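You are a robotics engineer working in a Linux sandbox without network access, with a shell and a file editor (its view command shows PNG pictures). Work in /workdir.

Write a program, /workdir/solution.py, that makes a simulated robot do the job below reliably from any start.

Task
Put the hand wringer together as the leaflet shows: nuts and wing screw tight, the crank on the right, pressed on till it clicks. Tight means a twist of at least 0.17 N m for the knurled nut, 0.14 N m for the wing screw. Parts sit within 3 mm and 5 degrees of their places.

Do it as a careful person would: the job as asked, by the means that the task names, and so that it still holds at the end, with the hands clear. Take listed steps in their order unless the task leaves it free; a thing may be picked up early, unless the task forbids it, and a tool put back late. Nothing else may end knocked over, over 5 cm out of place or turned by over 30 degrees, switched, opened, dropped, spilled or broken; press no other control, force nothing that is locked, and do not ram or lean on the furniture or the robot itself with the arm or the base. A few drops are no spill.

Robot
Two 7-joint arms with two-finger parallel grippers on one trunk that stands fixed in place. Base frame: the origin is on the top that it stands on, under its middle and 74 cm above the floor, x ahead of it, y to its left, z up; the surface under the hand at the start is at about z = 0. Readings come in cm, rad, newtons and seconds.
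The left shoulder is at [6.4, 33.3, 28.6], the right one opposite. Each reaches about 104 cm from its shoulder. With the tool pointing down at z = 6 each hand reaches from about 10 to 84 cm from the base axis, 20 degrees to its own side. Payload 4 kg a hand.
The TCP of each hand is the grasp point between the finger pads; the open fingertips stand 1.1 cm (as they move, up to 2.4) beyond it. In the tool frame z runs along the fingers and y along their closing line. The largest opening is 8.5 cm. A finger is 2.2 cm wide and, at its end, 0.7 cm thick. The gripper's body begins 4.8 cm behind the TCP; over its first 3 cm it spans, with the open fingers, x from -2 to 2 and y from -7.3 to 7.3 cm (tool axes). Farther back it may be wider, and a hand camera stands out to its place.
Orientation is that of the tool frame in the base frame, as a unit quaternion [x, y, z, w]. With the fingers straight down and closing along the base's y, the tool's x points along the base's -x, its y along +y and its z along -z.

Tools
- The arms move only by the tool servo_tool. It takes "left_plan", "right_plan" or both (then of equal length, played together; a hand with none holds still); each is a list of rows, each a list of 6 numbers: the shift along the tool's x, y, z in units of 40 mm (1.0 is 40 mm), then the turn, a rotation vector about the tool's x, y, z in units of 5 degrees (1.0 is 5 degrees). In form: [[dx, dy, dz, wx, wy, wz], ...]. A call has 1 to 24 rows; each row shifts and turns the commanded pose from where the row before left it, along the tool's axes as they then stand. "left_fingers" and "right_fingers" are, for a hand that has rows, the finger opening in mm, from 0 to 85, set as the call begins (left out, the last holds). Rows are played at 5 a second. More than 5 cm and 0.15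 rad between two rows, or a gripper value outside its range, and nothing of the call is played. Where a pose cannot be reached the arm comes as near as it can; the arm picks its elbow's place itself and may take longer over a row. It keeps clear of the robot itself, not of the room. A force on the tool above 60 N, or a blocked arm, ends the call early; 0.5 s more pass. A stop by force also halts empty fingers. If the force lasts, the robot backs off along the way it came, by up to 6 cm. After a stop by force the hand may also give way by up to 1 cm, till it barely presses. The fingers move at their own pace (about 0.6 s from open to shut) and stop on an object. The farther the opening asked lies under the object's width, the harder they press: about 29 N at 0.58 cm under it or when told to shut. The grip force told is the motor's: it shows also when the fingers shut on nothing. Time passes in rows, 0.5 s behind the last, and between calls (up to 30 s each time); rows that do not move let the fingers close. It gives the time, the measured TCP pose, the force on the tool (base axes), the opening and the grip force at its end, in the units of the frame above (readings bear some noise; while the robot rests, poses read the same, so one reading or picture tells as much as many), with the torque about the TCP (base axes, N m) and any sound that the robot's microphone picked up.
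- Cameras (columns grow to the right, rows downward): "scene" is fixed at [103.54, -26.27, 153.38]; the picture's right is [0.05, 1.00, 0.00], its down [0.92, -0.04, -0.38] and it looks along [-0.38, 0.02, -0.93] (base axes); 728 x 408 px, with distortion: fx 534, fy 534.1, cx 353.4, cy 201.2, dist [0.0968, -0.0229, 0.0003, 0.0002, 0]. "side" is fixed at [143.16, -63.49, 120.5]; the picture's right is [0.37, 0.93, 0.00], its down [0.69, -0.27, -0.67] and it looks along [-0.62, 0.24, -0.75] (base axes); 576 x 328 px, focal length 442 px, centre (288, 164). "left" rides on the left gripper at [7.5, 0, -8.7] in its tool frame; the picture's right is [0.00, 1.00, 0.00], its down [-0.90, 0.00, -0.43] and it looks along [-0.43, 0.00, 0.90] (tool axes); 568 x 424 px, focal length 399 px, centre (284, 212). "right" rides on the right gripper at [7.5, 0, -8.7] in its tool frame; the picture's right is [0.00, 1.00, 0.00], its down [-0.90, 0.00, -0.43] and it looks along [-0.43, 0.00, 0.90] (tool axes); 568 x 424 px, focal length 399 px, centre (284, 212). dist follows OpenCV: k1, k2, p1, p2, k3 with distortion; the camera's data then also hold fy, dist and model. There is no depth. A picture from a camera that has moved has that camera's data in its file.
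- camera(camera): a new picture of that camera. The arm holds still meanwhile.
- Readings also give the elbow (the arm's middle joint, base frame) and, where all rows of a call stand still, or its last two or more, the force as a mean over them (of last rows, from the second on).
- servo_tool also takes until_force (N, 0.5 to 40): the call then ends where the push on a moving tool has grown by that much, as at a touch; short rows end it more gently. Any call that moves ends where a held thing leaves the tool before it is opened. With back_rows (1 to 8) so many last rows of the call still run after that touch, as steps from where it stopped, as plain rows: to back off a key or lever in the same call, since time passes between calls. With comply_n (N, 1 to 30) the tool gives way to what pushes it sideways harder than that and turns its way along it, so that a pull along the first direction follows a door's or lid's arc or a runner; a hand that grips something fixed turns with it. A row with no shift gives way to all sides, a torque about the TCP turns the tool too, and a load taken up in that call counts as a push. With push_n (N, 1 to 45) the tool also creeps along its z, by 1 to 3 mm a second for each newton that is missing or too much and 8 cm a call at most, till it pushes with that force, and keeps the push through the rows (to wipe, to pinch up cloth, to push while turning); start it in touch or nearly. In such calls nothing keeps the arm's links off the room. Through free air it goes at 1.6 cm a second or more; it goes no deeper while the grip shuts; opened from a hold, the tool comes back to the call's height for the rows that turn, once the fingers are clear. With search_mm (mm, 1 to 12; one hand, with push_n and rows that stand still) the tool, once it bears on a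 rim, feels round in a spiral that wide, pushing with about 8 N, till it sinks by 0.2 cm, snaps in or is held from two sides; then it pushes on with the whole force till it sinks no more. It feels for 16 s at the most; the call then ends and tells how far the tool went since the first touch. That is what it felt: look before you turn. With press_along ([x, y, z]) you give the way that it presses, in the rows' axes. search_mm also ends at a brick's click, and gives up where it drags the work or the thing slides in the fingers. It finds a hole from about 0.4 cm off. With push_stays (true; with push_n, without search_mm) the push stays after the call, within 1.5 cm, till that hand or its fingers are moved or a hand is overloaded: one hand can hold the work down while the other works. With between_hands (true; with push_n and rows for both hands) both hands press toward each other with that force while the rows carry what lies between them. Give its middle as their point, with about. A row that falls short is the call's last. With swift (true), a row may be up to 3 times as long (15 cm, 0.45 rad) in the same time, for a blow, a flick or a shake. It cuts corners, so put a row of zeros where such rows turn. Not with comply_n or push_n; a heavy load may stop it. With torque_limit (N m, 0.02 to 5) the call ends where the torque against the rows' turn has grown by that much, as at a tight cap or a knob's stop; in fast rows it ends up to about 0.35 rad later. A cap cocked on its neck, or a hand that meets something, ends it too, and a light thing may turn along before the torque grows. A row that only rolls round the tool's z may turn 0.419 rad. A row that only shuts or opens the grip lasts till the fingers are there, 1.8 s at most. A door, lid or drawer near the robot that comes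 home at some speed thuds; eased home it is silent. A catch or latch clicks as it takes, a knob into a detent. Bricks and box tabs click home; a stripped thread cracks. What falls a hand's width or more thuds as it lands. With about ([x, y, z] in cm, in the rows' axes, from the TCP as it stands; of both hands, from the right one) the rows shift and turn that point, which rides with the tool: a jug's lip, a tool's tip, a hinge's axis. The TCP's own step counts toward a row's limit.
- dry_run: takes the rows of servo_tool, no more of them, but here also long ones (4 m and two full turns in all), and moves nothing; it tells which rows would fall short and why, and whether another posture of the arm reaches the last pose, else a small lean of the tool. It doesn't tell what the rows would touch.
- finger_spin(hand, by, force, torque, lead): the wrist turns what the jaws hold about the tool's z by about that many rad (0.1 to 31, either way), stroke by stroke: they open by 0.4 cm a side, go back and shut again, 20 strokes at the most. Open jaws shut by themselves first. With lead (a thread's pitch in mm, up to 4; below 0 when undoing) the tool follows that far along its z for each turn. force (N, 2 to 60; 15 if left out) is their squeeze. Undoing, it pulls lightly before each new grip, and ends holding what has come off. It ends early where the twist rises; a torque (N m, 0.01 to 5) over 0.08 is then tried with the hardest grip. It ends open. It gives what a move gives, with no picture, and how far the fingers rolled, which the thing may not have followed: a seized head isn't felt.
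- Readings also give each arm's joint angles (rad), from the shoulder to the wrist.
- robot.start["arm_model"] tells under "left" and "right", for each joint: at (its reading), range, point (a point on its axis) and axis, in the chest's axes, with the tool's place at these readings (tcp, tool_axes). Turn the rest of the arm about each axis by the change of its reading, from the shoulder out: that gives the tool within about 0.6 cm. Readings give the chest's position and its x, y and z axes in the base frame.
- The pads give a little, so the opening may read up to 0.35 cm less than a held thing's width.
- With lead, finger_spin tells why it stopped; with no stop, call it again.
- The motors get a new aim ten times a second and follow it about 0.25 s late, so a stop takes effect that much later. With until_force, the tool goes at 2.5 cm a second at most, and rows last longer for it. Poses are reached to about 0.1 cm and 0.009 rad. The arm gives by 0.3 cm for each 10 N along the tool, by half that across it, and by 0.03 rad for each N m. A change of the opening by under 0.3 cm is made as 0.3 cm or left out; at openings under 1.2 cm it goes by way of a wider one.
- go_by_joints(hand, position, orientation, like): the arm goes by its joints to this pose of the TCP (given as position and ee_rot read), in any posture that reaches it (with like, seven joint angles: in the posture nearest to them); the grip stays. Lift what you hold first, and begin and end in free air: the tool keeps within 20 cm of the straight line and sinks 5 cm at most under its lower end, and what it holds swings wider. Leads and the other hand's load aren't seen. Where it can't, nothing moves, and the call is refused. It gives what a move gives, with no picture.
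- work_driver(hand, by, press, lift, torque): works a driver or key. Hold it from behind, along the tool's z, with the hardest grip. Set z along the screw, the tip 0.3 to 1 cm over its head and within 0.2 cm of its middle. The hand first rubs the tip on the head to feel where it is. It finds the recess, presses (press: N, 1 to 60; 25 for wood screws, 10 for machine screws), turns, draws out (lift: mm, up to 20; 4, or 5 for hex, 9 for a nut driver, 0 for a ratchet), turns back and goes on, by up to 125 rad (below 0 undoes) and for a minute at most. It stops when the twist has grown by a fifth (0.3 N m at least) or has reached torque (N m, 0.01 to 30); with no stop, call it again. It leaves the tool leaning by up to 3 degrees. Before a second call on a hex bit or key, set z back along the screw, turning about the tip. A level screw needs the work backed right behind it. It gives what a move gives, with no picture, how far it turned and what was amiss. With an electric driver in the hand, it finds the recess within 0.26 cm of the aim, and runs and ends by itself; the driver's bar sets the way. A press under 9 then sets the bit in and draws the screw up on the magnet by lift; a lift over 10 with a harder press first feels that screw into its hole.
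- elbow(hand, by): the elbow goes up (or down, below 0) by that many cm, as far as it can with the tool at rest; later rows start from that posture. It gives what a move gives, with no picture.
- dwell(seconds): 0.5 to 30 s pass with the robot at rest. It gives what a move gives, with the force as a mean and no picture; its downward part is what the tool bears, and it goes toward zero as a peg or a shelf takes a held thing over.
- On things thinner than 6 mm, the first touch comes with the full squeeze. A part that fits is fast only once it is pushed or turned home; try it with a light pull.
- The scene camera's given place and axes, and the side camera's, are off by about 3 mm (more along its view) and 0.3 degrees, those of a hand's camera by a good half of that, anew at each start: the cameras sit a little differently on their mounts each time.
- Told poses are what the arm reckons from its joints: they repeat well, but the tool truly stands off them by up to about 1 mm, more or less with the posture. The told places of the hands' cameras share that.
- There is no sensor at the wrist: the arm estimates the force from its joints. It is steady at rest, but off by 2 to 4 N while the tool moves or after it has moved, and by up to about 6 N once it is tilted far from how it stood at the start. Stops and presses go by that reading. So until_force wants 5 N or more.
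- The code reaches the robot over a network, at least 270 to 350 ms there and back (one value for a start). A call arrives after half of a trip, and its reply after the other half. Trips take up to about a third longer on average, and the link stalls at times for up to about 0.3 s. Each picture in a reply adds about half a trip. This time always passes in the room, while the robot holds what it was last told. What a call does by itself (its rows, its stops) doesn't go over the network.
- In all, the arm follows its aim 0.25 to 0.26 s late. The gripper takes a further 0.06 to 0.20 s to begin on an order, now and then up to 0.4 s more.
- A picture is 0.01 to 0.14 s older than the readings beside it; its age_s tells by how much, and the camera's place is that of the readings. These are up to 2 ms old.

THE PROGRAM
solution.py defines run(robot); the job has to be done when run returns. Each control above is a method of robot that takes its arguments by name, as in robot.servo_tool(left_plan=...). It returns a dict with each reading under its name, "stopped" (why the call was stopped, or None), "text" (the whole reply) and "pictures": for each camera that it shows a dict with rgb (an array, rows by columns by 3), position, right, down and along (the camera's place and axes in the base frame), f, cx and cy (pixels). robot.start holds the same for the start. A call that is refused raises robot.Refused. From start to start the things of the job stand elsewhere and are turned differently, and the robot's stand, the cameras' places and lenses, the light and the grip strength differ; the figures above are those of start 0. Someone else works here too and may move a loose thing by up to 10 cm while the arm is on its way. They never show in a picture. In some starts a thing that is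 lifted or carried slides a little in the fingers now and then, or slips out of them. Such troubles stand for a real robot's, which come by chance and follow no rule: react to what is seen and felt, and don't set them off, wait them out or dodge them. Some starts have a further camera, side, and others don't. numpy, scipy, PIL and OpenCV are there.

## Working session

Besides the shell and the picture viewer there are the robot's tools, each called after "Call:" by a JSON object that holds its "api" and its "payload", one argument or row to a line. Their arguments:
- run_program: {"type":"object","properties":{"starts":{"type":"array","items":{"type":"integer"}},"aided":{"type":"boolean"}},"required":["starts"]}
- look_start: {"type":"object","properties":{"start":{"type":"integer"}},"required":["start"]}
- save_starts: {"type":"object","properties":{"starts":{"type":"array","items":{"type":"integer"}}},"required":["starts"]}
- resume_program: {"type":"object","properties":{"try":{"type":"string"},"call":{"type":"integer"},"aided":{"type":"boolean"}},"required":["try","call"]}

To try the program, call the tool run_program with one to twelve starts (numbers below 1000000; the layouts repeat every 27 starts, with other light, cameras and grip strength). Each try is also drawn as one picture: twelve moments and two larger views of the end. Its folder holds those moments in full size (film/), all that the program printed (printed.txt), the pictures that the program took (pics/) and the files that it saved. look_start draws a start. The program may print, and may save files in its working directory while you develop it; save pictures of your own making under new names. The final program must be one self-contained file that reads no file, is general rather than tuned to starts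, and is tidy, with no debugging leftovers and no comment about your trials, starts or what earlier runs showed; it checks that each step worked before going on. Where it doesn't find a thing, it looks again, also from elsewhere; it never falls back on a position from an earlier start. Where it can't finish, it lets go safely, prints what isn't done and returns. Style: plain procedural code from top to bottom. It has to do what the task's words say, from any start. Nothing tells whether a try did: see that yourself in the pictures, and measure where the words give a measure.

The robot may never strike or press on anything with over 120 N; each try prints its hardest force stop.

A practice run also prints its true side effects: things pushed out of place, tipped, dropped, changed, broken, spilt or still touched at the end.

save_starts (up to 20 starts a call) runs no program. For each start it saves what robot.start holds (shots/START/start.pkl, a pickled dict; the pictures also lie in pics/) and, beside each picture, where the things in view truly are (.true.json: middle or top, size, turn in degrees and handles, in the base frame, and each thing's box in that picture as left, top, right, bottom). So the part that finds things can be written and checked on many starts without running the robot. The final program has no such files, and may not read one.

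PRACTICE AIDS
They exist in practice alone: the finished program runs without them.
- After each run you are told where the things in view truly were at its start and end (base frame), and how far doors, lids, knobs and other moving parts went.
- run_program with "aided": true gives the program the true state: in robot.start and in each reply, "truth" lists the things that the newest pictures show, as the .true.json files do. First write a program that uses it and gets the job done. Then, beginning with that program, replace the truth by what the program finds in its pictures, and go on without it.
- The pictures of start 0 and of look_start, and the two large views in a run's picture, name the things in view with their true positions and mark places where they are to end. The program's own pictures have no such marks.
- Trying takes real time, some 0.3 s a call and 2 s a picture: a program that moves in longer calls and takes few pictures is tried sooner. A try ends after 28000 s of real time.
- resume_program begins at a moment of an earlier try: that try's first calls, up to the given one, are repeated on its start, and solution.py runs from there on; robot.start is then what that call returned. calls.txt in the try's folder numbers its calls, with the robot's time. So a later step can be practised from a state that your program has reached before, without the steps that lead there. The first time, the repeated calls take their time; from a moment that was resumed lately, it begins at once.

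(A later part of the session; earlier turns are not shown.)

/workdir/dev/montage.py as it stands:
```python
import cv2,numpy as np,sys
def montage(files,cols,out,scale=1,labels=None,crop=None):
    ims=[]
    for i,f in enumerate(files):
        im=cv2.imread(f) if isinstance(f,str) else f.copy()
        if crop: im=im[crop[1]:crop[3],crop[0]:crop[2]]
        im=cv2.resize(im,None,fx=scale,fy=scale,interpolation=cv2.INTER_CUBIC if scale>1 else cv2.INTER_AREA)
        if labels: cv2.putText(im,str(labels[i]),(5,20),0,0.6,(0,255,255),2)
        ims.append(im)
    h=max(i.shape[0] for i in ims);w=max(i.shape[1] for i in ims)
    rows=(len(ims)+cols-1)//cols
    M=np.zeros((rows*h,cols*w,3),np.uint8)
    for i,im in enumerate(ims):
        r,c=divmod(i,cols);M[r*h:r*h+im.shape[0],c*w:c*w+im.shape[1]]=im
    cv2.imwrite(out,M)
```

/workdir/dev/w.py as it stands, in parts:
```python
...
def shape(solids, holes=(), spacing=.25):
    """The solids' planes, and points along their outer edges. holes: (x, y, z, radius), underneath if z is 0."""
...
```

```bash
cd /workdir; cat src/h_*.py src/z_*.py
```

```text
# ---------------------------------------------------------------- putting parts in

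def on_frame(camera):
    """A picture whose camera's place is corrected by how it shows the frame."""
    view = picture(camera)
    seen = W.frame.T
    for reach in (.5, .2):
        seen = fit(FRAME, seen, [view], (.12, .12, .12, .15, .15, .15), bodies(W.frame), reach, view.T)
    view.offset = W.frame.T @ inv(seen)
    log('  on frame', camera, np.round(support(FRAME, seen, [view], bodies(W.frame)), 2), steps_of(inv(W.frame.T @ shift(z=15)) @ seen @ shift(z=15)).round(2))
    view.T = view.offset @ view.T
    view.bodies = [(form, view.offset @ T) for form, T in view.bodies]
    return view


def backing(sort, T, way, others, room, most=16):
    """How far back along the way a part has to go from this pose before it has that much room for good."""
    return next((back for back in np.arange(most, 0, -.2) if gap((sort.form, pose(way * back) @ T), others, room) < room), 0)


def carry(hand, goal, end):
    """Brings the held part to the goal: low over the table to the frame's side, up, and slowly across."""
    thing, others = W.held[hand], obstacles(hand)
    load, start = (thing.sort.form, thing.grip), tool(hand)[:3, 3] - goal[:3, 3]
    sink = max(0, apply(goal @ thing.grip, thing.sort.form.corners)[:, 2].min() - 5.5)
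    room = clearance(goal, width(hand), others, load) - .1
    sides = [(W.frame.T @ turn(z=angle))[:3, 0] * distance for angle in range(0, 360, 45) for distance in range(7, 26, 3)]
    for side in sorted(sides, key=lambda side: np.linalg.norm(side) + .3 * np.linalg.norm((start - side)[:2])):
        high, low = pose(side) @ goal, pose(side - sink * UP) @ goal
        if (reaches(hand, low) and reaches(hand, high)
                and all(clearance(T, width(hand), others, load, 1.5) >= 1.5 for T in straight(high, low)[::-1])
                and all(clearance(T, width(hand), others, load) >= min(.8, room + .15 * apart(T, goal)[0])
                        for T in straight(high, goal, 1))
                and travel(hand, low, beyond=[high, goal, end])):
            move(hand, high, 2.8)
            if thing.sort.long:
                target = goal @ thing.grip
                in_hand(hand, [picture(hand)], tool(hand))
                goal = target @ inv(thing.grip)
            if feel(hand, goal, 9) < .5:
                return True
            move(hand, high, 1.5)
            return False
    return travel(hand, goal, beyond=[end])


def watch(hand, seat, back):
    """Brings the other hand's camera to where it sees the held part and its seat. Returns the cameras that do."""
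    thing, form = W.held[hand], W.held[hand].sort.form
    points = form.inner[np.abs(form.inner[:, 0]) >= .6 * form.high[0]] if thing.sort.long else form.inner[:24]
    points = np.r_[apply(seat, points), apply(pose(back) @ seat, points)]
    swept = [hand_at(thing.width + 1, pose(by) @ seat @ inv(thing.grip)) for by in (0 * UP, 6 * UP)]
    if look(other_hand(hand), points, 26 + 1.1 * form.radius, [thing], (45, 58), [apply(tool(hand), CAMERA[:3, 3])], swept):
        return [hand, other_hand(hand)]
    return [hand]


def take_aim(hand, seat, cameras, trust):
    """Looks at the held part and the frame together. Returns the tool's pose that brings the part to its seat."""
    thing, views = W.held[hand], [on_frame(camera) for camera in cameras]
    if in_hand(hand, views, views[0].offset @ tool(hand), trust) < .35:
        raise Mishap(f'the {thing.name} lies askew in the fingers')
    return inv(views[0].offset) @ seat @ inv(thing.grip)


def guide_in(name, seat, drop=0., axis=2, turns=None):
    """Fetches a part, brings it into its seat along that axis of its own, and lets go of it at most drop cm short.

    Returns the part and the cameras that have it in view."""
    sort, way = KINDS[name], seat[:3, axis]
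    built = [body_of(thing) for thing in W.things if thing.fixed]
    entry = backing(sort, seat, way, built, .3) + .6
    hover = max(entry, backing(sort, seat, way, built, .9) + .3, (PIN_TOP + 1 - seat[2, 3]) * way[2])
    plan = fetch(name, Record(poses=alike(sort, seat, turns), way=way, hover=hover, drop=drop, seat=True))
    thing, hand, seat = plan.thing, plan.hand, plan.target
    goal, others = seat @ inv(thing.grip), bodies(thing)
    if not carry(hand, pose(hover * way) @ goal, pose(drop * way) @ goal):
        W.missed.append((hand, pose(hover * way) @ goal))
        raise Mishap(f'there is no way to carry the {name} in this hold')
    cameras = watch(hand, seat, entry * way)
    log('  entry', entry, 'hover', hover, cameras)
    for trust in (.16, .1, .05):
        for back in (hover, entry, entry, entry):
            goal = take_aim(hand, seat, cameras, trust)
            error = steps_of(inv(tool(hand) @ thing.grip) @ pose(back * way) @ goal @ thing.grip)
            off = np.linalg.norm(np.delete(error[:3], axis)) + np.radians(np.linalg.norm(error[3:])) * min(sort.form.radius, 6)
            log('  error', error.round(2), off)
            if off > .12:
                ease(hand, pose(back * way) @ goal, way)
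            elif back == entry:
                break
            if back > entry and feel(hand, pose(entry * way) @ goal) > .3:
                break
        stop = next((back for back in np.arange(0, drop + .5, .15)
                     if passes(seat @ inv(thing.grip), way, [back], (thing.width + .8, thing.width), others, .1)), None)
        if stop is None:
            break
        goal = pose(stop * way) @ goal
        if feel(hand, pose(-.15 * way) @ goal, 7, .3) > .38:
            push(hand, way, 8, 3, search_mm=4)
        short = (tool(hand) - goal)[:3, 3] @ way
        log('  stop', stop, 'short', short, (tool(hand) - goal)[:3, 3] @ W.frame.T[:3, :3])
        if short < .25:
            if stop and short < -.25:
                move(hand, pose(-short * way) @ tool(hand))
            let_go(hand)
            thing.T = seat
            withdraw(hand)
            return thing, cameras
        move(hand, pose((hover - stop - short) * way) @ tool(hand), 1)
    raise Mishap(f'the {name} does not go in')


def sits(thing, seat, cameras, way=UP):
    """Whether a part shows in its seat, to these cameras as they stand or from better places."""
    form, others, eyes = thing.sort.form, bodies(thing), []
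    seat = min(alike(thing.sort, seat), key=lambda T: apart(T, thing.T)[1])
    views = [on_frame(camera) for camera in cameras]
    for _ in range(3):
        T = fit(form, seat, views, (.08, .08, .06, .5, .5, .7), others, .25)
        score, in_view = support(form, T, views, others, across=way)
        short = max(support(form, pose(back * way) @ T, views, others, across=way)[0] for back in (.5, .8, 1.2))
        log('  sits', thing.name, score, in_view, 'short', short, _loc(T))
        _truth([thing.name])
        if in_view > .4 and score > max(.42, short + .1):
            thing.T = T
            return True
        if not look('right', apply(seat, form.inner), 17 + 1.5 * form.radius, [thing], (0, 20, 40, 55), eyes):
            break
        views.append(on_frame('right'))
        eyes.append(views[-1].T[:3, 3])
    return False


def lying_at(name, seat, depth=.25):
    """The loose part of that name that is in the seat already, or up to depth short of it; if there is one."""
    for thing in loose():
        steps = [steps_of(inv(T) @ thing.T) for T in alike(thing.sort, seat, 24 if depth > .25 else None)]
        if thing.name == name and any(np.hypot(*step[:2]) < .35 and -.25 < step[2] < depth and np.linalg.norm(step[3:]) < 9
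                                      for step in steps):
            return thing
    return None


def confirm(thing, seat, cameras=(), way=UP):
    if not sits(thing, seat, cameras, way):
        thing.astray = True
        raise Mishap(f'the {thing.name} does not sit in its place')


def put_in(name, seat, drop=0., on='frame'):
    """Lowers a part into its seat, which is given in the axes of the part that it goes on."""
    seat = named(on).T @ seat
    thing = lying_at(name, seat)
    if not thing:
        thing, cameras = guide_in(name, seat, drop)
        confirm(thing, seat, cameras)
    thing.fixed = True


# ---------------------------------------------------------------- threads

def come_over(thing, T, wide, opening, rolls):
    """Lowers an open hand round a part that is in its place, fingertips to the origin of T. Returns the hand."""
    goals = [T @ turn(z=roll) @ DOWN @ shift(z=-tips_of(wide)) for roll in rolls]
    for cost, hand, k in sorted((effort(hand, goal, 6 * UP), hand, k) for hand in HANDS for k, goal in enumerate(goals)):
        goal = goals[k]
        if cost < np.inf and passes(goal, UP, (0, 3, 6), (opening, wide), standing_obstacles(thing), .1):
            park(other_hand(hand))
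            if travel(hand, shift(z=6) @ goal, opening, [goal]):
                goal = inv(on_frame(hand).offset) @ goal
                ease(hand, shift(z=4.5) @ goal)
                if feel(hand, goal) < .3:
                    return hand
                thing.astray = True
                raise Mishap(f'the fingers met something over the {thing.name}')
    raise Stuck(f'the {thing.name} cannot be reached from above')


def spin(hand, angle, torque):
    """Turns what is between the fingers clockwise. True if the twist rose to the torque."""
    reply = call('finger_spin', hand=hand, by=float(np.radians(angle)), torque=torque, lead=1.2)
    if 'on nothing' in reply['text']:
        rest(hand, opening=6)
        raise Mishap('the fingers have lost what they were turning')
    return 'rose to the torque' in reply['text']


def screw_nut(end):
    seat = W.frame.T @ shift(end * POST_X, end * STUD_Y, POST_TOP + 1.18)
    thing = lying_at('knurled nut', seat, 1.)
    if not thing:
        thing, cameras = guide_in('knurled nut', shift(z=.67) @ seat)
        confirm(thing, shift(z=.67) @ seat, cameras)
    hand = come_over(thing, shift(z=.5) @ seat, 2.46, 3.7, range(0, 360, 30))
    tight = any(spin(hand, 1700, .26) for _ in range(5))
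    withdraw(hand)
    confirm(thing, seat, [hand])
    if not tight:
        raise Mishap('a nut does not get tight')
    thing.fixed = True


def screw_wings():
    """The last turn comes in short strokes, so that the jaws stay square to the wings."""
    seat = W.frame.T @ shift(z=POST_TOP + 2.03)
    thing = lying_at('wing screw', seat, 1.2)
    if not thing:
        thing, cameras = guide_in('wing screw', shift(z=.7) @ seat, 1.5, turns=24)
        confirm(thing, thing.T, cameras)
    hand = come_over(thing, thing.T @ shift(z=.4), 4.4, 5.6, ACROSS)
    thing.astray = True
    tight = any(spin(hand, 1700, .08) and any(spin(hand, 25, .22) for _ in range(4)) for _ in range(8))
    thing.T, thing.astray = seat @ turn(z=bearing_of((inv(seat) @ tool(hand))[:3, 1])), False
    withdraw(hand)
    confirm(thing, thing.T, [hand])
    if not tight:
        raise Mishap('the wing screw does not get tight')
    thing.fixed = True


# ---------------------------------------------------------------- the boards and the crank

def press(thing, point, way, forces):
    """Presses on a point of a thing against the way, harder and harder, till it clicks."""
    touch = point_at(thing, point, way, -way)
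    if not touch:
        raise Stuck(f'the {thing.name} cannot be reached for pressing')
    hand, T = touch
    feel(hand, pose(-1.5 * way) @ T, 5, .3)
    for force in forces:
        push(hand, way, force)
        if W.clicked:
            break
    move(hand, pose(2 * way) @ T, 1)


def lay_board(side):
    """The hand would meet the bars, so the board comes leaning outward, and levels as it slides down its pins."""
    seat = W.frame.T @ shift(0, side * PIN_Y, 10.14)
    thing = lying_at('feed board', seat)
    if not thing:
        thing, cameras = guide_in('feed board', shift(z=PIN_TOP - 10.14) @ seat @ turn(x=-side * 21) @ shift(z=-.4))
        if not sits(thing, seat, cameras):
            press(thing, apply(thing.T, (0, 0, 1.1)), UP, [8])
            confirm(thing, seat)
    thing.fixed = True


def hang_crank(crank, pulls=()):
    """Takes the crank by its handle, which brings it plumb; the pulls draw back the rollers that pressing shoves aside."""
    hand = come_over(crank, W.frame.T @ shift(20.7, 0, ROLLER_Z - 7.4) @ turn(y=12), 1.9, 7., (0, 180))
    rest(hand, 6, opening=1.9)
    rest(hand, opening=1.3)
    start, way, crank.astray = tool(hand), W.frame.T[:3, 0], width(hand) < 1.7
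    for by in pulls:
        if (tool(hand) - start)[:3, 3] @ way < .16:
            move(hand, pose(by * way) @ start)
    rest(hand, opening=4)
    withdraw(hand)
    if crank.astray:
        raise Mishap('the crank does not hang on its shaft')


def press_crank():
    """The crank comes swung a little to the front, where the hand has room for it."""
    seat, crank = W.frame.T @ shift(15., 0, ROLLER_Z) @ turn(x=-90), named('crank')
    way, step = seat[:3, 0], steps_of(inv(seat) @ crank.T)
    if np.hypot(*step[1:3]) > .35 or not -.6 < step[0] < 1.5:
        W.clicked = False
        guide_in('crank', pose(.4 * way) @ seat @ turn(x=-16), axis=0)
    crank.T = pose(.3 * way) @ seat
    if not W.clicked:
        hang_crank(crank)
        press(crank, apply(crank.T, (2.61, 0, 0)), way, (15, 25, 35, 45))
    if not W.clicked:
        crank.astray = True
        raise Mishap('the crank does not click')
    crank.T = seat
    hang_crank(crank, (.2, .24, .28, .32))
    _truth(['long roller', 'short roller'])
    crank.fixed = True


# ---------------------------------------------------------------- the job

def regroup():
    """After a mishap: sets down what the hands still hold, draws them clear and finds what has gone astray."""
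    for hand in HANDS:
        thing = W.held[hand]
        if thing:
            put_down(hand)
            thing.astray = True
        elif clearance(tool(hand), width(hand), bodies(), enough=2.5) < 2.5:
            withdraw(hand)
    for thing in W.things:
        if thing.astray:
            find_again(thing, [])


def attempt(step, *arguments):
    W.missed, trouble = [], None
    for _ in range(12):
        try:
            if trouble:
                regroup()
            return step(*arguments)
        except (Mishap, W.robot.Refused) as mishap:
            log('MISHAP', mishap)
            trouble = mishap
    raise Stuck(trouble)


ENDS = (-1, 1)
STEPS = ([(put_in, 'drip pan', shift(z=5.48))]
         + [(put_in, 'bearing block', shift(end * POST_X, 0, 7.86), 4) for end in ENDS]
         + [(put_in, 'long roller', shift(z=ROLLER_Z)), (put_in, 'short roller', shift(z=13.35))]
         + [(put_in, 'pressure block', shift(end * POST_X, 0, 13.78), 2.5) for end in ENDS]
         + [(put_in, 'spring', shift(end * POST_X, 0, 15.56), .6) for end in ENDS]
         + [(put_in, 'pressure bar', shift(z=17.76)), (put_in, 'thrust pad', shift(z=.9), 0., 'pressure bar'),
            (put_in, 'top bar', shift(z=POST_TOP))]
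         + [(screw_nut, end) for end in ENDS] + [(screw_wings,)] + [(lay_board, side) for side in ENDS] + [(press_crank,)])


def clear_away(hand):
    """Leaves the hand empty and away from the work."""
    try:
        if W.held[hand]:
            put_down(hand)
    except (Stuck, Mishap):
        if W.held[hand]:
            feel(hand, shift(z=-tool(hand)[2, 3]) @ tool(hand), 6)
            let_go(hand)
    if clearance(tool(hand), width(hand), bodies(), enough=2.5) < 2.5:
        withdraw(hand)
    park(hand)


def run(robot):
    begin(robot)
    try:
        survey()
        for step in STEPS:
            attempt(*step)
        print('The wringer is put together.')
    except (Stuck, robot.Refused) as trouble:
        print(f'Stopped: {trouble}. Not in place:', ', '.join(thing.name for thing in W.things if not thing.fixed) or 'all parts')
    for hand in sorted(HANDS, key=lambda hand: not W.held[hand]) if W.frame else ():
        try:
            clear_away(hand)
        except (Stuck, Mishap, robot.Refused) as trouble:
            print(f'The {hand} hand stays where it is: {trouble}.')
```

```bash
cd /workdir; cat dev/ls.sh dev/lg.sh dev/hook.py dev/x_a.py; ls runs | tail -12
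```

```text
#!/bin/bash
# ls.sh RUN FROM TO : short summary
/workdir/dev/lg.sh $1 $2 ${3:-99} | grep -v "on frame\|check\|^ entry\|until_force.*stopped in row [0-9]* (.....\? hand): FORCE" | sed -E 's/^(p[0-9]+)+//; s/ yaw.*//; s/pressure |knurled | block//; s/stops so far[^|]*//; s/hardest press[^|]*//' | awk '/TRUE/{t=$0; next} /in hand/{h=$0; if($4!=$5)print; next} / error/{e=e" "$NF; next} /stop /{print $0, "err" e, t; e=""; t=""; next} {print}' | sed -E 's/ +/ /g' | cut -c1-${K:-150}
#!/bin/bash
# lg.sh RUNPREFIX FROM_STEP [TO_STEP] : compact log;  V=1 shows servo calls
f=/workdir/runs/$1/log.txt
awk -v a="$2" -v b="${3:-99}" '/===== /{s=($2=="end")?$3:$2} s>=a && s<=b && s!=""' $f | { if [ -z "$V" ]; then grep -vE '^(p[0-9]+)*#[0-9]+ [0-9.]+ servo_tool.* g[0-9.]+ $'; else cat; fi; } | sed -E "s/servo_tool //; s/'//g; s/_plan//; s/; the commanded pose now.*//; s/the force on the tool changed by as much as was asked/FORCE/; s/ +/ /g; s/\[ /[/g" | cut -c1-${C:-200}


# ======== dev hook
import sys, os, time, pickle
sys.path.insert(0, '/workdir/dev')
import dv as _dv
_me = sys.modules.get(__name__) or Record(**globals())
_log = open('log.txt', 'w', buffering=1)
_n = [0]
_t0 = time.time()
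def log(*a):
    print(*[round(float(x), 2) if isinstance(x, (float, np.floating)) else x for x in a], file=_log)
def _loc(T):
    return _dv.fmt(inv(W.frame.T) @ T) if W.frame is not None and W.frame.T is not None else _dv.fmt(T)
class _Spy:
    def __init__(s, robot): s._r = robot
    def __getattr__(s, k):
        f = getattr(s._r, k)
        if k in ('start', 'Refused'): return f
        def g(**a):
            _n[0] += 1
            short = {x: (len(y) if x.endswith('_plan') else y) for x, y in a.items() if x not in ('position', 'orientation', 'like')}
            try: r = f(**a)
            except s._r.Refused as e:
                log(f'#{_n[0]} {k} {short} REFUSED {e}'); raise
            extra = ' | '.join(l for l in r['text'].split('\n') if not l.startswith(('clock', 'left_', 'right_', 'chest')) and 'joints allow' not in l)
            h = a.get('hand') or ('left' if 'left_plan' in a else 'right' if 'right_plan' in a else None)
            if k == "camera": pass
            elif k == "dry_run":
                if 'fall short' in r['text']: log(f'#{_n[0]} dry {extra[:330]}')
            elif h:
                T = pose(r[h + '_position'], Rotation.from_quat(r[h + '_ee_rot']).as_matrix())
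                log(f"#{_n[0]} {r['clock']} {k} {short} {_loc(T)} F{r[h + '_ft_force']} w{r[h + '_width']} g{r[h + '_finger_force']} {extra}")
            else: log(f'#{_n[0]} {k} {short} [{time.time() - _t0:.0f}s] {extra if k != "camera" else ""}')
            return r
        return g
_begin = begin
def begin(robot):
    _begin(_Spy(robot))
_picture = picture
def picture(camera):
    v = _picture(camera); v.n = _n[0]; print(f'p{v.n}', end='', file=_log)
    shot = W.reply['pictures'][camera]
    _truth()
    pickle.dump(dict(reply={k: x for k, x in W.reply.items() if k != 'pictures'}, shot={k: x for k, x in shot.items() if k != 'rgb'}, state=_state(), camera=camera), open(f'v{v.n:03d}.pkl', 'wb'))
    return v
def _state():
    return dict(n=_n[0], shoulder=W.shoulder, mount=W.mount, model=W.model, lens=W.lens,
                extra={k: x for k, x in vars(W).items() if k not in ('robot', 'reply', 'shoulder', 'mount', 'model', 'lens', 'things', 'held', 'frame')},
                things=[{k: x for k, x in vars(t).items() if k != 'sort'} for t in W.things],
                held={h: next((i for i, t in enumerate(W.things) if t is W.held[h]), None) for h in HANDS})
def _restore(robot, path):
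    s = pickle.load(open(path, 'rb')); s = s.get('state', s)
    W.robot, W.reply = _Spy(robot), robot.start; _n[0] = s['n']
    for k in ('shoulder', 'mount', 'model', 'lens'): setattr(W, k, s[k])
    for k, x in s['extra'].items(): setattr(W, k, x)
    W.things = [Record(sort=KINDS[t['name']], **{'askew': False, 'origins': [], **t}) for t in s['things']]
    W.held = {h: None if i is None else W.things[i] for h, i in s['held'].items()}
    W.frame = next(t for t in W.things if t.name == 'frame')

_NAMES = {'coil spring': 'spring', 'hand crank': 'crank'}
def _truth(names=None):
    """logs truth minus belief for held things (frame axes)"""
    if not W.reply.get('truth') or W.frame is None or W.frame.T is None: return
    for thing in W.things:
        if thing.T is not None and (thing.grip is not None or names and thing.name in names):
            same = [t for t in W.reply['truth'] if _NAMES.get(t['name'], t['name']) == thing.name]
            if same:
                t = min(same, key=lambda t: np.linalg.norm(np.array(t['centre']) - middle_of(thing)))
                d = W.frame.T[:3, :3].T @ (np.array(t['centre']) - middle_of(thing))
                log(' TRUE', thing.name, apply(inv(W.frame.T), t['centre']).round(2), 'off', d.round(2), 'tilt', t['tilt'], 'yaw', t['yaw'])
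def _main(robot):
    import json
    cfg = json.load(open('/workdir/dev/cfg.json'))
    if robot.start['clock'] > 0:
        _restore(robot, f"/workdir/runs/{cfg['resume']}")
    else:
        begin(robot)
        survey()
        W.step = 0
    while W.step < min(len(STEPS), cfg.get('until', 99)):
        pickle.dump(_state(), open(f's{W.step}.pkl', 'wb'))
        log('=====', W.step, *STEPS[W.step][1:2], 'call', _n[0], 'clock', W.reply['clock'], f'cpu {time.process_time():.0f} wall {time.time() - _t0:.0f}')
        attempt(*STEPS[W.step])
        W.step += 1
    pickle.dump(_state(), open(f's{W.step}.pkl', 'wb'))
    log('===== end', W.step, 'call', _n[0])
    for hand in HANDS: clear_away(hand)
    picture('scene'); _final()
def run(robot):
    import traceback
    try: _main(robot)
    except Exception as e:
        log('CRASH', ''.join(traceback.format_exc().splitlines(True)[-9:])); print(getattr(W, 'step', None), repr(e)[:100])

def _final():
    for t in W.reply.get('truth', []):
        log('END', t['name'], apply(inv(W.frame.T), t['centre']).round(2), t['tilt'], t['yaw'])
import json as _json
_cfg = _json.load(open('/workdir/dev/cfg.json'))
if _cfg.get('drop'):
    _rng = np.random.default_rng(int(time.time() * 1000) % 10**9)
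    _drop = dict(rows=None, done=set())
    _pick, _play = pick, play
    def pick(plan):
        key = id(plan.thing)
        first = key not in _drop['done'] and plan.thing.name not in _cfg.get('spare', [])
        _drop['rows'] = _rng.integers(3, _cfg.get('rows', 45)) if first and _rng.uniform() < _cfg['drop'] else None
        _drop['across'] = _rng.uniform() < (.6 if plan.thing.sort.long else .3)
        _drop['done'].add(key)
        return _pick(plan)
    def play(hand, path, opening=None, **options):
        thing = W.held[hand]
        if thing and _drop['rows'] is not None and _drop['across'] and options.get('until_force') == 9:
            _drop['rows'], _drop['across'] = _rng.integers(1, len(path) + 1), False
        if thing and _drop['rows'] is not None and not _drop['across']:
            if len(path) >= _drop['rows']:
                _play(hand, path[:_drop['rows']], opening, **options)
                _drop['rows'] = None
                log('INJECT', thing.name, apply(inv(W.frame.T), middle_of(thing)).round(1))
                call('servo_tool', **{hand + '_plan': [[0] * 6] * 3, hand + '_fingers': min(85, thing.width * 10 + 4)})
                thing.grip, thing.astray, W.held[hand] = None, True, None
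                raise Mishap(f'the {thing.name} has slipped out of the fingers')
            _drop['rows'] -= len(path)
        return _play(hand, path, opening, **options)
026_start21
026_start22
027_start21
028_start0
029_start27
029_start28
029_start29
029_start30
029_start31
029_start32
029_start33
029_start34
```

```bash
cd /workdir; tail -60 runs/029_start33/log.txt | cut -c1-220; cat runs/029_start33/printed.txt | tail
```

```text
#178 370.2 servo_tool {'right_plan': 5, 'right_fingers': 85.0} [ 3.59 26.93 16.1 ] [162.52   9.84 163.5 ] F[-0.1, 2.5, -0.7] w8.51 g0.0 
#179 372.1 servo_tool {'right_plan': 5, 'right_fingers': 85.0} [ 3.56 27.27 16.2 ] [ 169.28   17.45 -166.58] F[-0.7, 0.6, -0.7] w8.51 g0.0 
#180 373.9 servo_tool {'right_plan': 5, 'right_fingers': 85.0} [ 3.55 27.7  16.3 ] [-179.83   19.88 -135.  ] F[-0.2, 1.2, -1.0] w8.51 g0.1 
#181 375.7 servo_tool {'right_plan': 5, 'right_fingers': 85.0} [ 3.52 28.17 16.38] [-169.9    17.4  -103.35] F[0.5, 0.8, -0.3] w8.51 g0.0 
p182  inspect bearing block 3 askew 0.89 0.99 [ 6.71 30.83  0.02] [  -0.28    0.49 -129.11] level 0.88 [ 6.7  30.8   0.05] [  -0.08    0.1  -129.09]
 TRUE bearing block [ 6.49 30.7   2.85] off [-0.22 -0.09 -0.02] tilt 0 yaw -174.0
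 TRUE bearing block [-13.11  -0.06  10.7 ] off [-0.2  -0.09  0.03] tilt 0 yaw 135.0
relay bearing block right 4.0 [ 6.17 30.14  4.32] [ 179.91   30.1  -129.13]
#183 381.6 servo_tool {'right_plan': 2, 'right_fingers': 70.8} [ 3.56 28.15 16.37] [-169.92   17.42 -103.46] F[0.6, 0.7, -0.4] w7.12 g0.0 
#185 383.8 servo_tool {'right_plan': 5, 'right_fingers': 70.8} [ 5.65 29.8  11.58] [-177.19   27.84 -123.45] F[0.1, 2.0, -0.2] w7.12 g0.1 
#186 385.1 servo_tool {'right_plan': 2, 'right_fingers': 70.8} [ 6.16 30.05 10.3 ] [ 179.73   30.16 -129.17] F[0.1, 1.8, -0.2] w7.12 g0.1 
p187  check bearing block 0.78 0.86 [ 0.01 -0.06  0.    0.    0.01 -0.3 ]
#188 386.9 servo_tool {'right_plan': 2, 'right_fingers': 49.800000000000004} [ 6.06 30.17  8.78] [ 179.84   30.13 -129.62] F[0.6, 1.2, 0.3] w5.04 g0.1 
#189 389.8 servo_tool {'right_plan': 10, 'until_force': 7} [ 6.13 30.26  4.33] [ 179.84   30.13 -129.62] F[-0.1, 2.3, 1.4] w5.04 g0.1 
#190 391.4 servo_tool {'right_plan': 3, 'right_fingers': 28.799999999999997} [ 6.1  30.23  4.34] [-179.75   30.25 -129.03] F[-0.4, 3.1, 0.4] w3.6 g27.6 
#191 394.1 servo_tool {'right_plan': 9, 'until_force': 20} [ 6.16 30.18  8.36] [-179.93   30.26 -129.67] F[-1.1, 1.1, -2.0] w3.6 g27.4 
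#193 402.9 servo_tool {'right_plan': 5} [ 4.96 30.12 10.45] [-179.4    24.58 -145.94] F[0.7, 1.6, -2.4] w3.6 g26.7 
#194 404.8 servo_tool {'right_plan': 5} [ 4.63 30.19 12.99] [-176.01   21.88 -147.96] F[-0.3, -0.5, -1.4] w3.6 g26.8 
#195 406.6 servo_tool {'right_plan': 5} [ 6.37 30.07 18.87] [-168.7    14.39 -122.44] F[0.1, 0.8, -2.2] w3.6 g27.2 
#196 408.4 servo_tool {'right_plan': 5} [ 7.27 29.39 23.  ] [-169.98   12.02 -115.14] F[-0.4, 0.2, -1.1] w3.6 g26.9 
#197 410.3 servo_tool {'right_plan': 5} [ 8.71 27.67 27.95] [ 178.8    13.03 -135.85] F[-0.4, 0.2, -0.9] w3.6 g27.1 
#198 411.4 elbow {'hand': 'right', 'by': 30} [ 8.71 27.67 27.94] [ 178.81   13.03 -135.73] F[-0.3, 0.3, -0.9] w3.6 g27.4 right hand out of reach, approached as far as the arm can: row 1
#199 413.2 servo_tool {'right_plan': 5} [ 6.27 26.9  33.63] [ 176.83   14.7  -133.93] F[0.1, 1.2, -2.1] w3.6 g27.2 
#200 414.4 elbow {'hand': 'right', 'by': 30} [ 6.29 26.91 33.61] [ 176.82   14.7  -134.05] F[0.1, 1.2, -2.0] w3.6 g27.1 right hand out of reach, approached as far as the arm can: row 1
#201 416.2 servo_tool {'right_plan': 5} [ 0.88 25.62 42.83] [ 178.47   18.03 -120.02] F[-0.8, 0.6, -1.6] w3.6 g27.5 
#202 418.1 servo_tool {'right_plan': 5} [-1.12 22.23 46.51] [ 178.86   20.14 -107.97] F[-0.6, 0.8, -0.6] w3.6 g26.8 
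#203 422.2 servo_tool {'right_plan': 16} [25.33  9.   36.71] [175.43  17.05 -33.21] F[0.6, -0.5, -0.3] w3.6 g27.3 
#204 424.6 elbow {'hand': 'right', 'by': 30} [25.29  8.97 36.69] [175.36  17.15 -33.13] F[0.6, 0.5, 0.2] w3.6 g27.4 right hand out of reach, approached as far as the arm can: row 1
#205 426.5 servo_tool {'right_plan': 5} [30.61 13.38 34.02] [174.86  16.22 -13.27] F[1.3, -0.1, 1.3] w3.6 g27.2 
#206 428.6 elbow {'hand': 'right', 'by': 30} [30.6  13.35 34.01] [174.84  16.21 -13.37] F[1.1, -0.1, 1.5] w3.6 g27.5 right hand out of reach, approached as far as the arm can: row 1
#207 430.4 servo_tool {'right_plan': 5} [32.91 19.09 31.31] [174.44  15.45   7.37] F[0.3, 0.8, 0.7] w3.6 g27.8 
#208 431.8 elbow {'hand': 'right', 'by': 30} [32.91 19.06 31.32] [174.4   15.56   7.36] F[0.9, -0.2, 0.6] w3.6 g27.3 right hand out of reach, approached as far as the arm can: row 1
#209 433.7 servo_tool {'right_plan': 5} [34.34 20.07 23.66] [-179.29   20.79   16.89] F[0.5, -0.2, 0.1] w3.6 g27.4 
#210 435.5 servo_tool {'right_plan': 5} [36.61 20.46 16.63] [-174.8    24.67   19.84] F[0.6, -0.9, 0.7] w3.6 g27.3 
#211 437.1 elbow {'hand': 'right', 'by': 30} [36.55 20.47 16.6 ] [-174.78   24.83   19.48] F[0.8, -0.3, 1.4] w3.6 g26.4 right hand out of reach, approached as far as the arm can: row 1
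#212 439.4 servo_tool {'right_plan': 5} [41.79 18.03  8.62] [-179.94   29.95    0.23] F[-0.6, -0.3, 0.7] w3.6 g27.5 
#213 440.5 elbow {'hand': 'right', 'by': 30} [41.79 18.06  8.65] [-179.76   29.77    0.17] F[0.2, -0.1, 0.3] w3.6 g27.0 right hand out of reach, approached as far as the arm can: row 1
#214 442.4 servo_tool {'right_plan': 5} [41.73 17.97  7.33] [-179.66   29.93    0.31] F[-0.3, -0.2, 1.5] w3.6 g27.3 
p215 TRUE bearing block [41.13 17.96  5.83] off [ 0.2  -0.01 -0.03] tilt 1 yaw -45.0
  in hand 1 0.72 0.72 [-0.   -0.01  0.  ]
#216 444.5 servo_tool {'right_plan': 3} [41.77 18.02  5.77] [179.92  30.53   0.15] F[0.7, -0.7, 1.5] w3.6 g27.2 
#217 447.3 servo_tool {'right_plan': 9, 'until_force': 5} [41.77 18.01  4.3 ] [179.82  30.05  -0.47] F[-0.3, 0.1, 1.5] w3.6 g27.0 stopped in row 9 (right hand): the force on the tool changed by as much as was asked; the 
#218 448.7 servo_tool {'right_plan': 2, 'until_force': 5} [41.84 18.01  4.28] [-179.98   30.36   -0.19] F[0.0, -0.2, 1.6] w3.6 g27.2 stopped in row 2 (right hand): the force on the tool changed by as much as was asked; t
  put down [41. 18.  0.] [0. 0. 0.] 0.3
#219 450.5 servo_tool {'right_plan': 3, 'right_fingers': 47.800000000000004} [41.79 18.01  4.29] [179.9   30.04  -0.18] F[-0.4, 0.4, 1.1] w4.8 g0.0 
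#220 452.6 servo_tool {'right_plan': 6} [41.87 18.   10.3 ] [179.9   30.04  -0.18] F[-0.5, -0.2, -0.2] w4.8 g0.1 
plan bearing block left 0.0 [41.   18.    6.71] [180.   0.  90.]
#221 460.7 servo_tool {'right_plan': 3} [42.2  18.01 10.58] [-179.51   28.94   -0.69] F[0.5, 0.9, -0.2] w4.8 g0.0 the right forearm leant on something, up to 43 N | hardest press of base, trunk or arm so far: 43 N | stop
#222 461.9 servo_tool {'right_plan': 4} [42.42 18.03 10.88] [-178.81   28.11   -0.84] F[0.0, -0.9, 0.7] w4.8 g0.1 the right forearm leant on something, up to 53 N | hardest press of base, trunk or arm so far: 48 N | stop
#223 464.1 servo_tool {'right_plan': 5} [42.51 18.26 10.9 ] [-178.12   27.94   -0.36] F[-0.3, -0.1, 1.1] w4.8 g0.0 the right forearm leant on something, up to 109 N | hardest press of base, trunk or arm so far: 109 N | s
CRASH                 ~~~~^^^^^^
  File "solution.py", line 2072, in pick
    return _pick(plan)
  File "solution.py", line 1462, in pick
    park(other_hand(hand))
    ~~~~^^^^^^^^^^^^^^^^^^
  File "solution.py", line 998, in park
    raise Stuck(f'the {hand} arm finds no way back')
<run_path>.Stuck: the right arm finds no way back

2 Stuck('the right arm finds no way back')
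```

```bash
cd /workdir; grep -n "^#22[0-3]" runs/029_start33/log.txt | cut -c1-900; ls runs/029_start33; tail -5 runs/029_start33/calls.txt | cut -c1-400; cat dev/dv.py | head -80
```

```text
248:#220 452.6 servo_tool {'right_plan': 6} [41.87 18.   10.3 ] [179.9   30.04  -0.18] F[-0.5, -0.2, -0.2] w4.8 g0.1 
250:#221 460.7 servo_tool {'right_plan': 3} [42.2  18.01 10.58] [-179.51   28.94   -0.69] F[0.5, 0.9, -0.2] w4.8 g0.0 the right forearm leant on something, up to 43 N | hardest press of base, trunk or arm so far: 43 N | stops so far: 1 | stopped in row 1 (right hand): the arm was blocked (forearm on something outside); the commanded pose is now the measured one
251:#222 461.9 servo_tool {'right_plan': 4} [42.42 18.03 10.88] [-178.81   28.11   -0.84] F[0.0, -0.9, 0.7] w4.8 g0.1 the right forearm leant on something, up to 53 N | hardest press of base, trunk or arm so far: 48 N | stops so far: 2 | stopped in row 1 (right hand): the arm was blocked (forearm on something outside); the commanded pose is now the measured one
252:#223 464.1 servo_tool {'right_plan': 5} [42.51 18.26 10.9 ] [-178.12   27.94   -0.36] F[-0.3, -0.1, 1.1] w4.8 g0.0 the right forearm leant on something, up to 109 N | hardest press of base, trunk or arm so far: 109 N | stops so far: 3 | stopped in row 1 (right hand): the arm was blocked (forearm on the robot's body); the commanded pose is now the measured one
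calls.txt
film
film.png
log.txt
pics
printed.txt
s0.pkl
s1.pkl
s2.pkl
solution.py
v003.pkl
v007.pkl
v010.pkl
v014.pkl
v017.pkl
v020.pkl
v023.pkl
v030.pkl
v033.pkl
v036.pkl
v042.pkl
v050.pkl
v055.pkl
v056.pkl
v059.pkl
v060.pkl
v065.pkl
v066.pkl
v073.pkl
v084.pkl
v087.pkl
v091.pkl
v097.pkl
v108.pkl
v119.pkl
v120.pkl
v123.pkl
v124.pkl
v129.pkl
v130.pkl
v133.pkl
v136.pkl
v147.pkl
v160.pkl
v170.pkl
v175.pkl
v182.pkl
v187.pkl
v215.pkl
219 450.5 s servo_tool
220 452.6 s servo_tool
221 460.7 s servo_tool
222 461.9 s servo_tool
223 464.1 s servo_tool
import sys; sys.path.insert(0,'/workdir/dev')
import numpy as np, cv2, pickle, glob, time, os
from montage import montage
np.set_printoptions(precision=2,suppress=True,linewidth=190)
def overlay(w,view,items,scale=2,others=(),labels=None):
    im=cv2.resize(np.clip(view.image[:,:,::-1],0,255).astype(np.uint8),None,fx=scale,fy=scale,interpolation=cv2.INTER_CUBIC)
    for k,(sh,T) in enumerate(items):
        idx=w.outline(view,sh,T,[o for o in list(items)+list(others) if o[1] is not T])
        uv=w.project(view,w.apply(T,sh.points[idx]))
        for u in uv:
            cv2.circle(im,tuple(((u+.5)*scale*8-4).astype(int)),7,(255,0,255),-1,cv2.LINE_AA,3)
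        if labels and len(uv): cv2.putText(im,labels[k],tuple((uv.mean(0)*scale).astype(int)),0,.45,(255,0,0),1)
    return im
def fmt(T):
    from scipy.spatial.transform import Rotation as R
    return f"{T[:3,3]} {R.from_matrix(T[:3,:3]).as_euler('xyz',degrees=True)}"
import json
def loadshot(path):
    d=json.load(open(path.replace('.png','.json')))
    d={k:(np.array(v,float) if isinstance(v,list) else v) for k,v in d.items()}
    d['rgb']=cv2.imread(path)[:,:,::-1].copy()
    return d
def loadview(w,run,n):
    """view n of a run; sets the program's state to that moment"""
    run=glob.glob(f'/workdir/runs/{run:03d}_*')[0] if isinstance(run,int) else run
    p=pickle.load(open(f'{run}/v{n:03d}.pkl','rb'));s=p['state'];W=w.W
    for k in ('shoulder','mount','model','lens'): setattr(W,k,s[k])
    for k,x in s['extra'].items(): setattr(W,k,x)
    W.things=[w.Record(sort=w.KINDS[t['name']],**{'askew':False,'origins':[],'astray':False,**t}) for t in s['things']]
    W.held={h:None if i is None else W.things[i] for h,i in s['held'].items()}
    W.frame=next((t for t in W.things if t.name=='frame'),None)
    W.reply=p['reply'];shot=dict(p['shot'])
    cands=[f for f in sorted(glob.glob(f"{run}/pics/*_{p['camera']}.json")) if np.allclose(json.load(open(f))['position'],shot['position'],atol=1e-6)]
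    order=[m for m in views_of(run) if m<=n and (lambda q:q['camera']==p['camera'] and np.allclose(q['shot']['position'],shot['position'],atol=1e-6))(pickle.load(open(f'{run}/v{m:03d}.pkl','rb')))] if len(cands)>1 else [n]
    cands=[c for c in cands if '/000_' not in c] or cands
    shot['rgb']=cv2.imread(cands[min(len(order),len(cands))-1].replace('.json','.png'))[:,:,::-1].copy()
    old=W.robot;W.robot=w.Record(camera=lambda camera:dict(pictures={camera:shot}))
    v=w.picture(p['camera']);W.robot=old;v.n=n
    return v
def views_of(run):
    run=glob.glob(f'/workdir/runs/{run:03d}_*')[0] if isinstance(run,int) else run
    return sorted(int(os.path.basename(f)[1:-4]) for f in glob.glob(f'{run}/v[0-9]*.pkl'))
def loadstate(w,path):
    """state from an s- or v- pickle (reply from the latest view before it)"""
    p=pickle.load(open(path,'rb'));s=p.get('state',p);W=w.W;run=os.path.dirname(path)
    for k in ('shoulder','mount','model','lens'): setattr(W,k,s[k])
    for k,x in s['extra'].items(): setattr(W,k,x)
    W.things=[w.Record(sort=w.KINDS[t['name']],**{'askew':False,'origins':[],'astray':False,**t}) for t in s['things']]
    W.held={h:None if i is None else W.things[i] for h,i in s['held'].items()}
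    W.frame=next((t for t in W.things if t.name=='frame'),None)
    W.reply=p['reply'] if 'reply' in p else pickle.load(open(f"{run}/v{max(m for m in views_of(run) if m<=s['n']):03d}.pkl",'rb'))['reply']
    w.log=print; w._loc=lambda T:fmt(w.inv(W.frame.T)@T); w._truth=lambda *a:None
```

View /workdir/start0/pics/000_side.png

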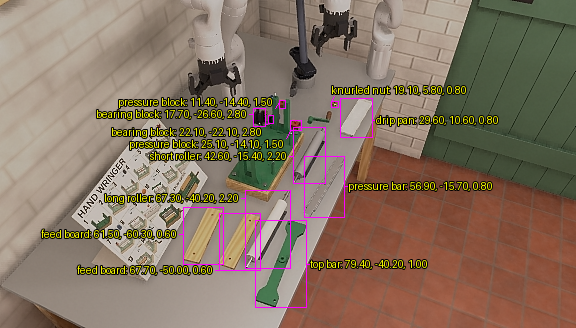

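```bash
cd /workdir; ls runs/029_start33/film; python3 -c "
import cv2,glob
fs=sorted(glob.glob('runs/029_start33/film/*'))
print([ (f,cv2.imread(f).shape) for f in fs[-4:]])
a=cv2.imread(fs[-1]); b=cv2.imread(fs[-2])
h=min(a.shape[0],b.shape[0])
cv2.imwrite('v/a.png',cv2.hconcat([a[:h],b[:h]]))
"
```

```text
00_0s.png
01_23s.png
02_40s.png
03_66s.png
04_114s.png
05_137s.png
06_179s.png
07_211s.png
08_264s.png
09_331s.png
10_390s.png
11_464s.png
[('runs/029_start33/film/08_264s.png', (400, 640, 3)), ('runs/029_start33/film/09_331s.png', (400, 640, 3)), ('runs/029_start33/film/10_390s.png', (400, 640, 3)), ('runs/029_start33/film/11_464s.png', (400, 640, 3))]
```

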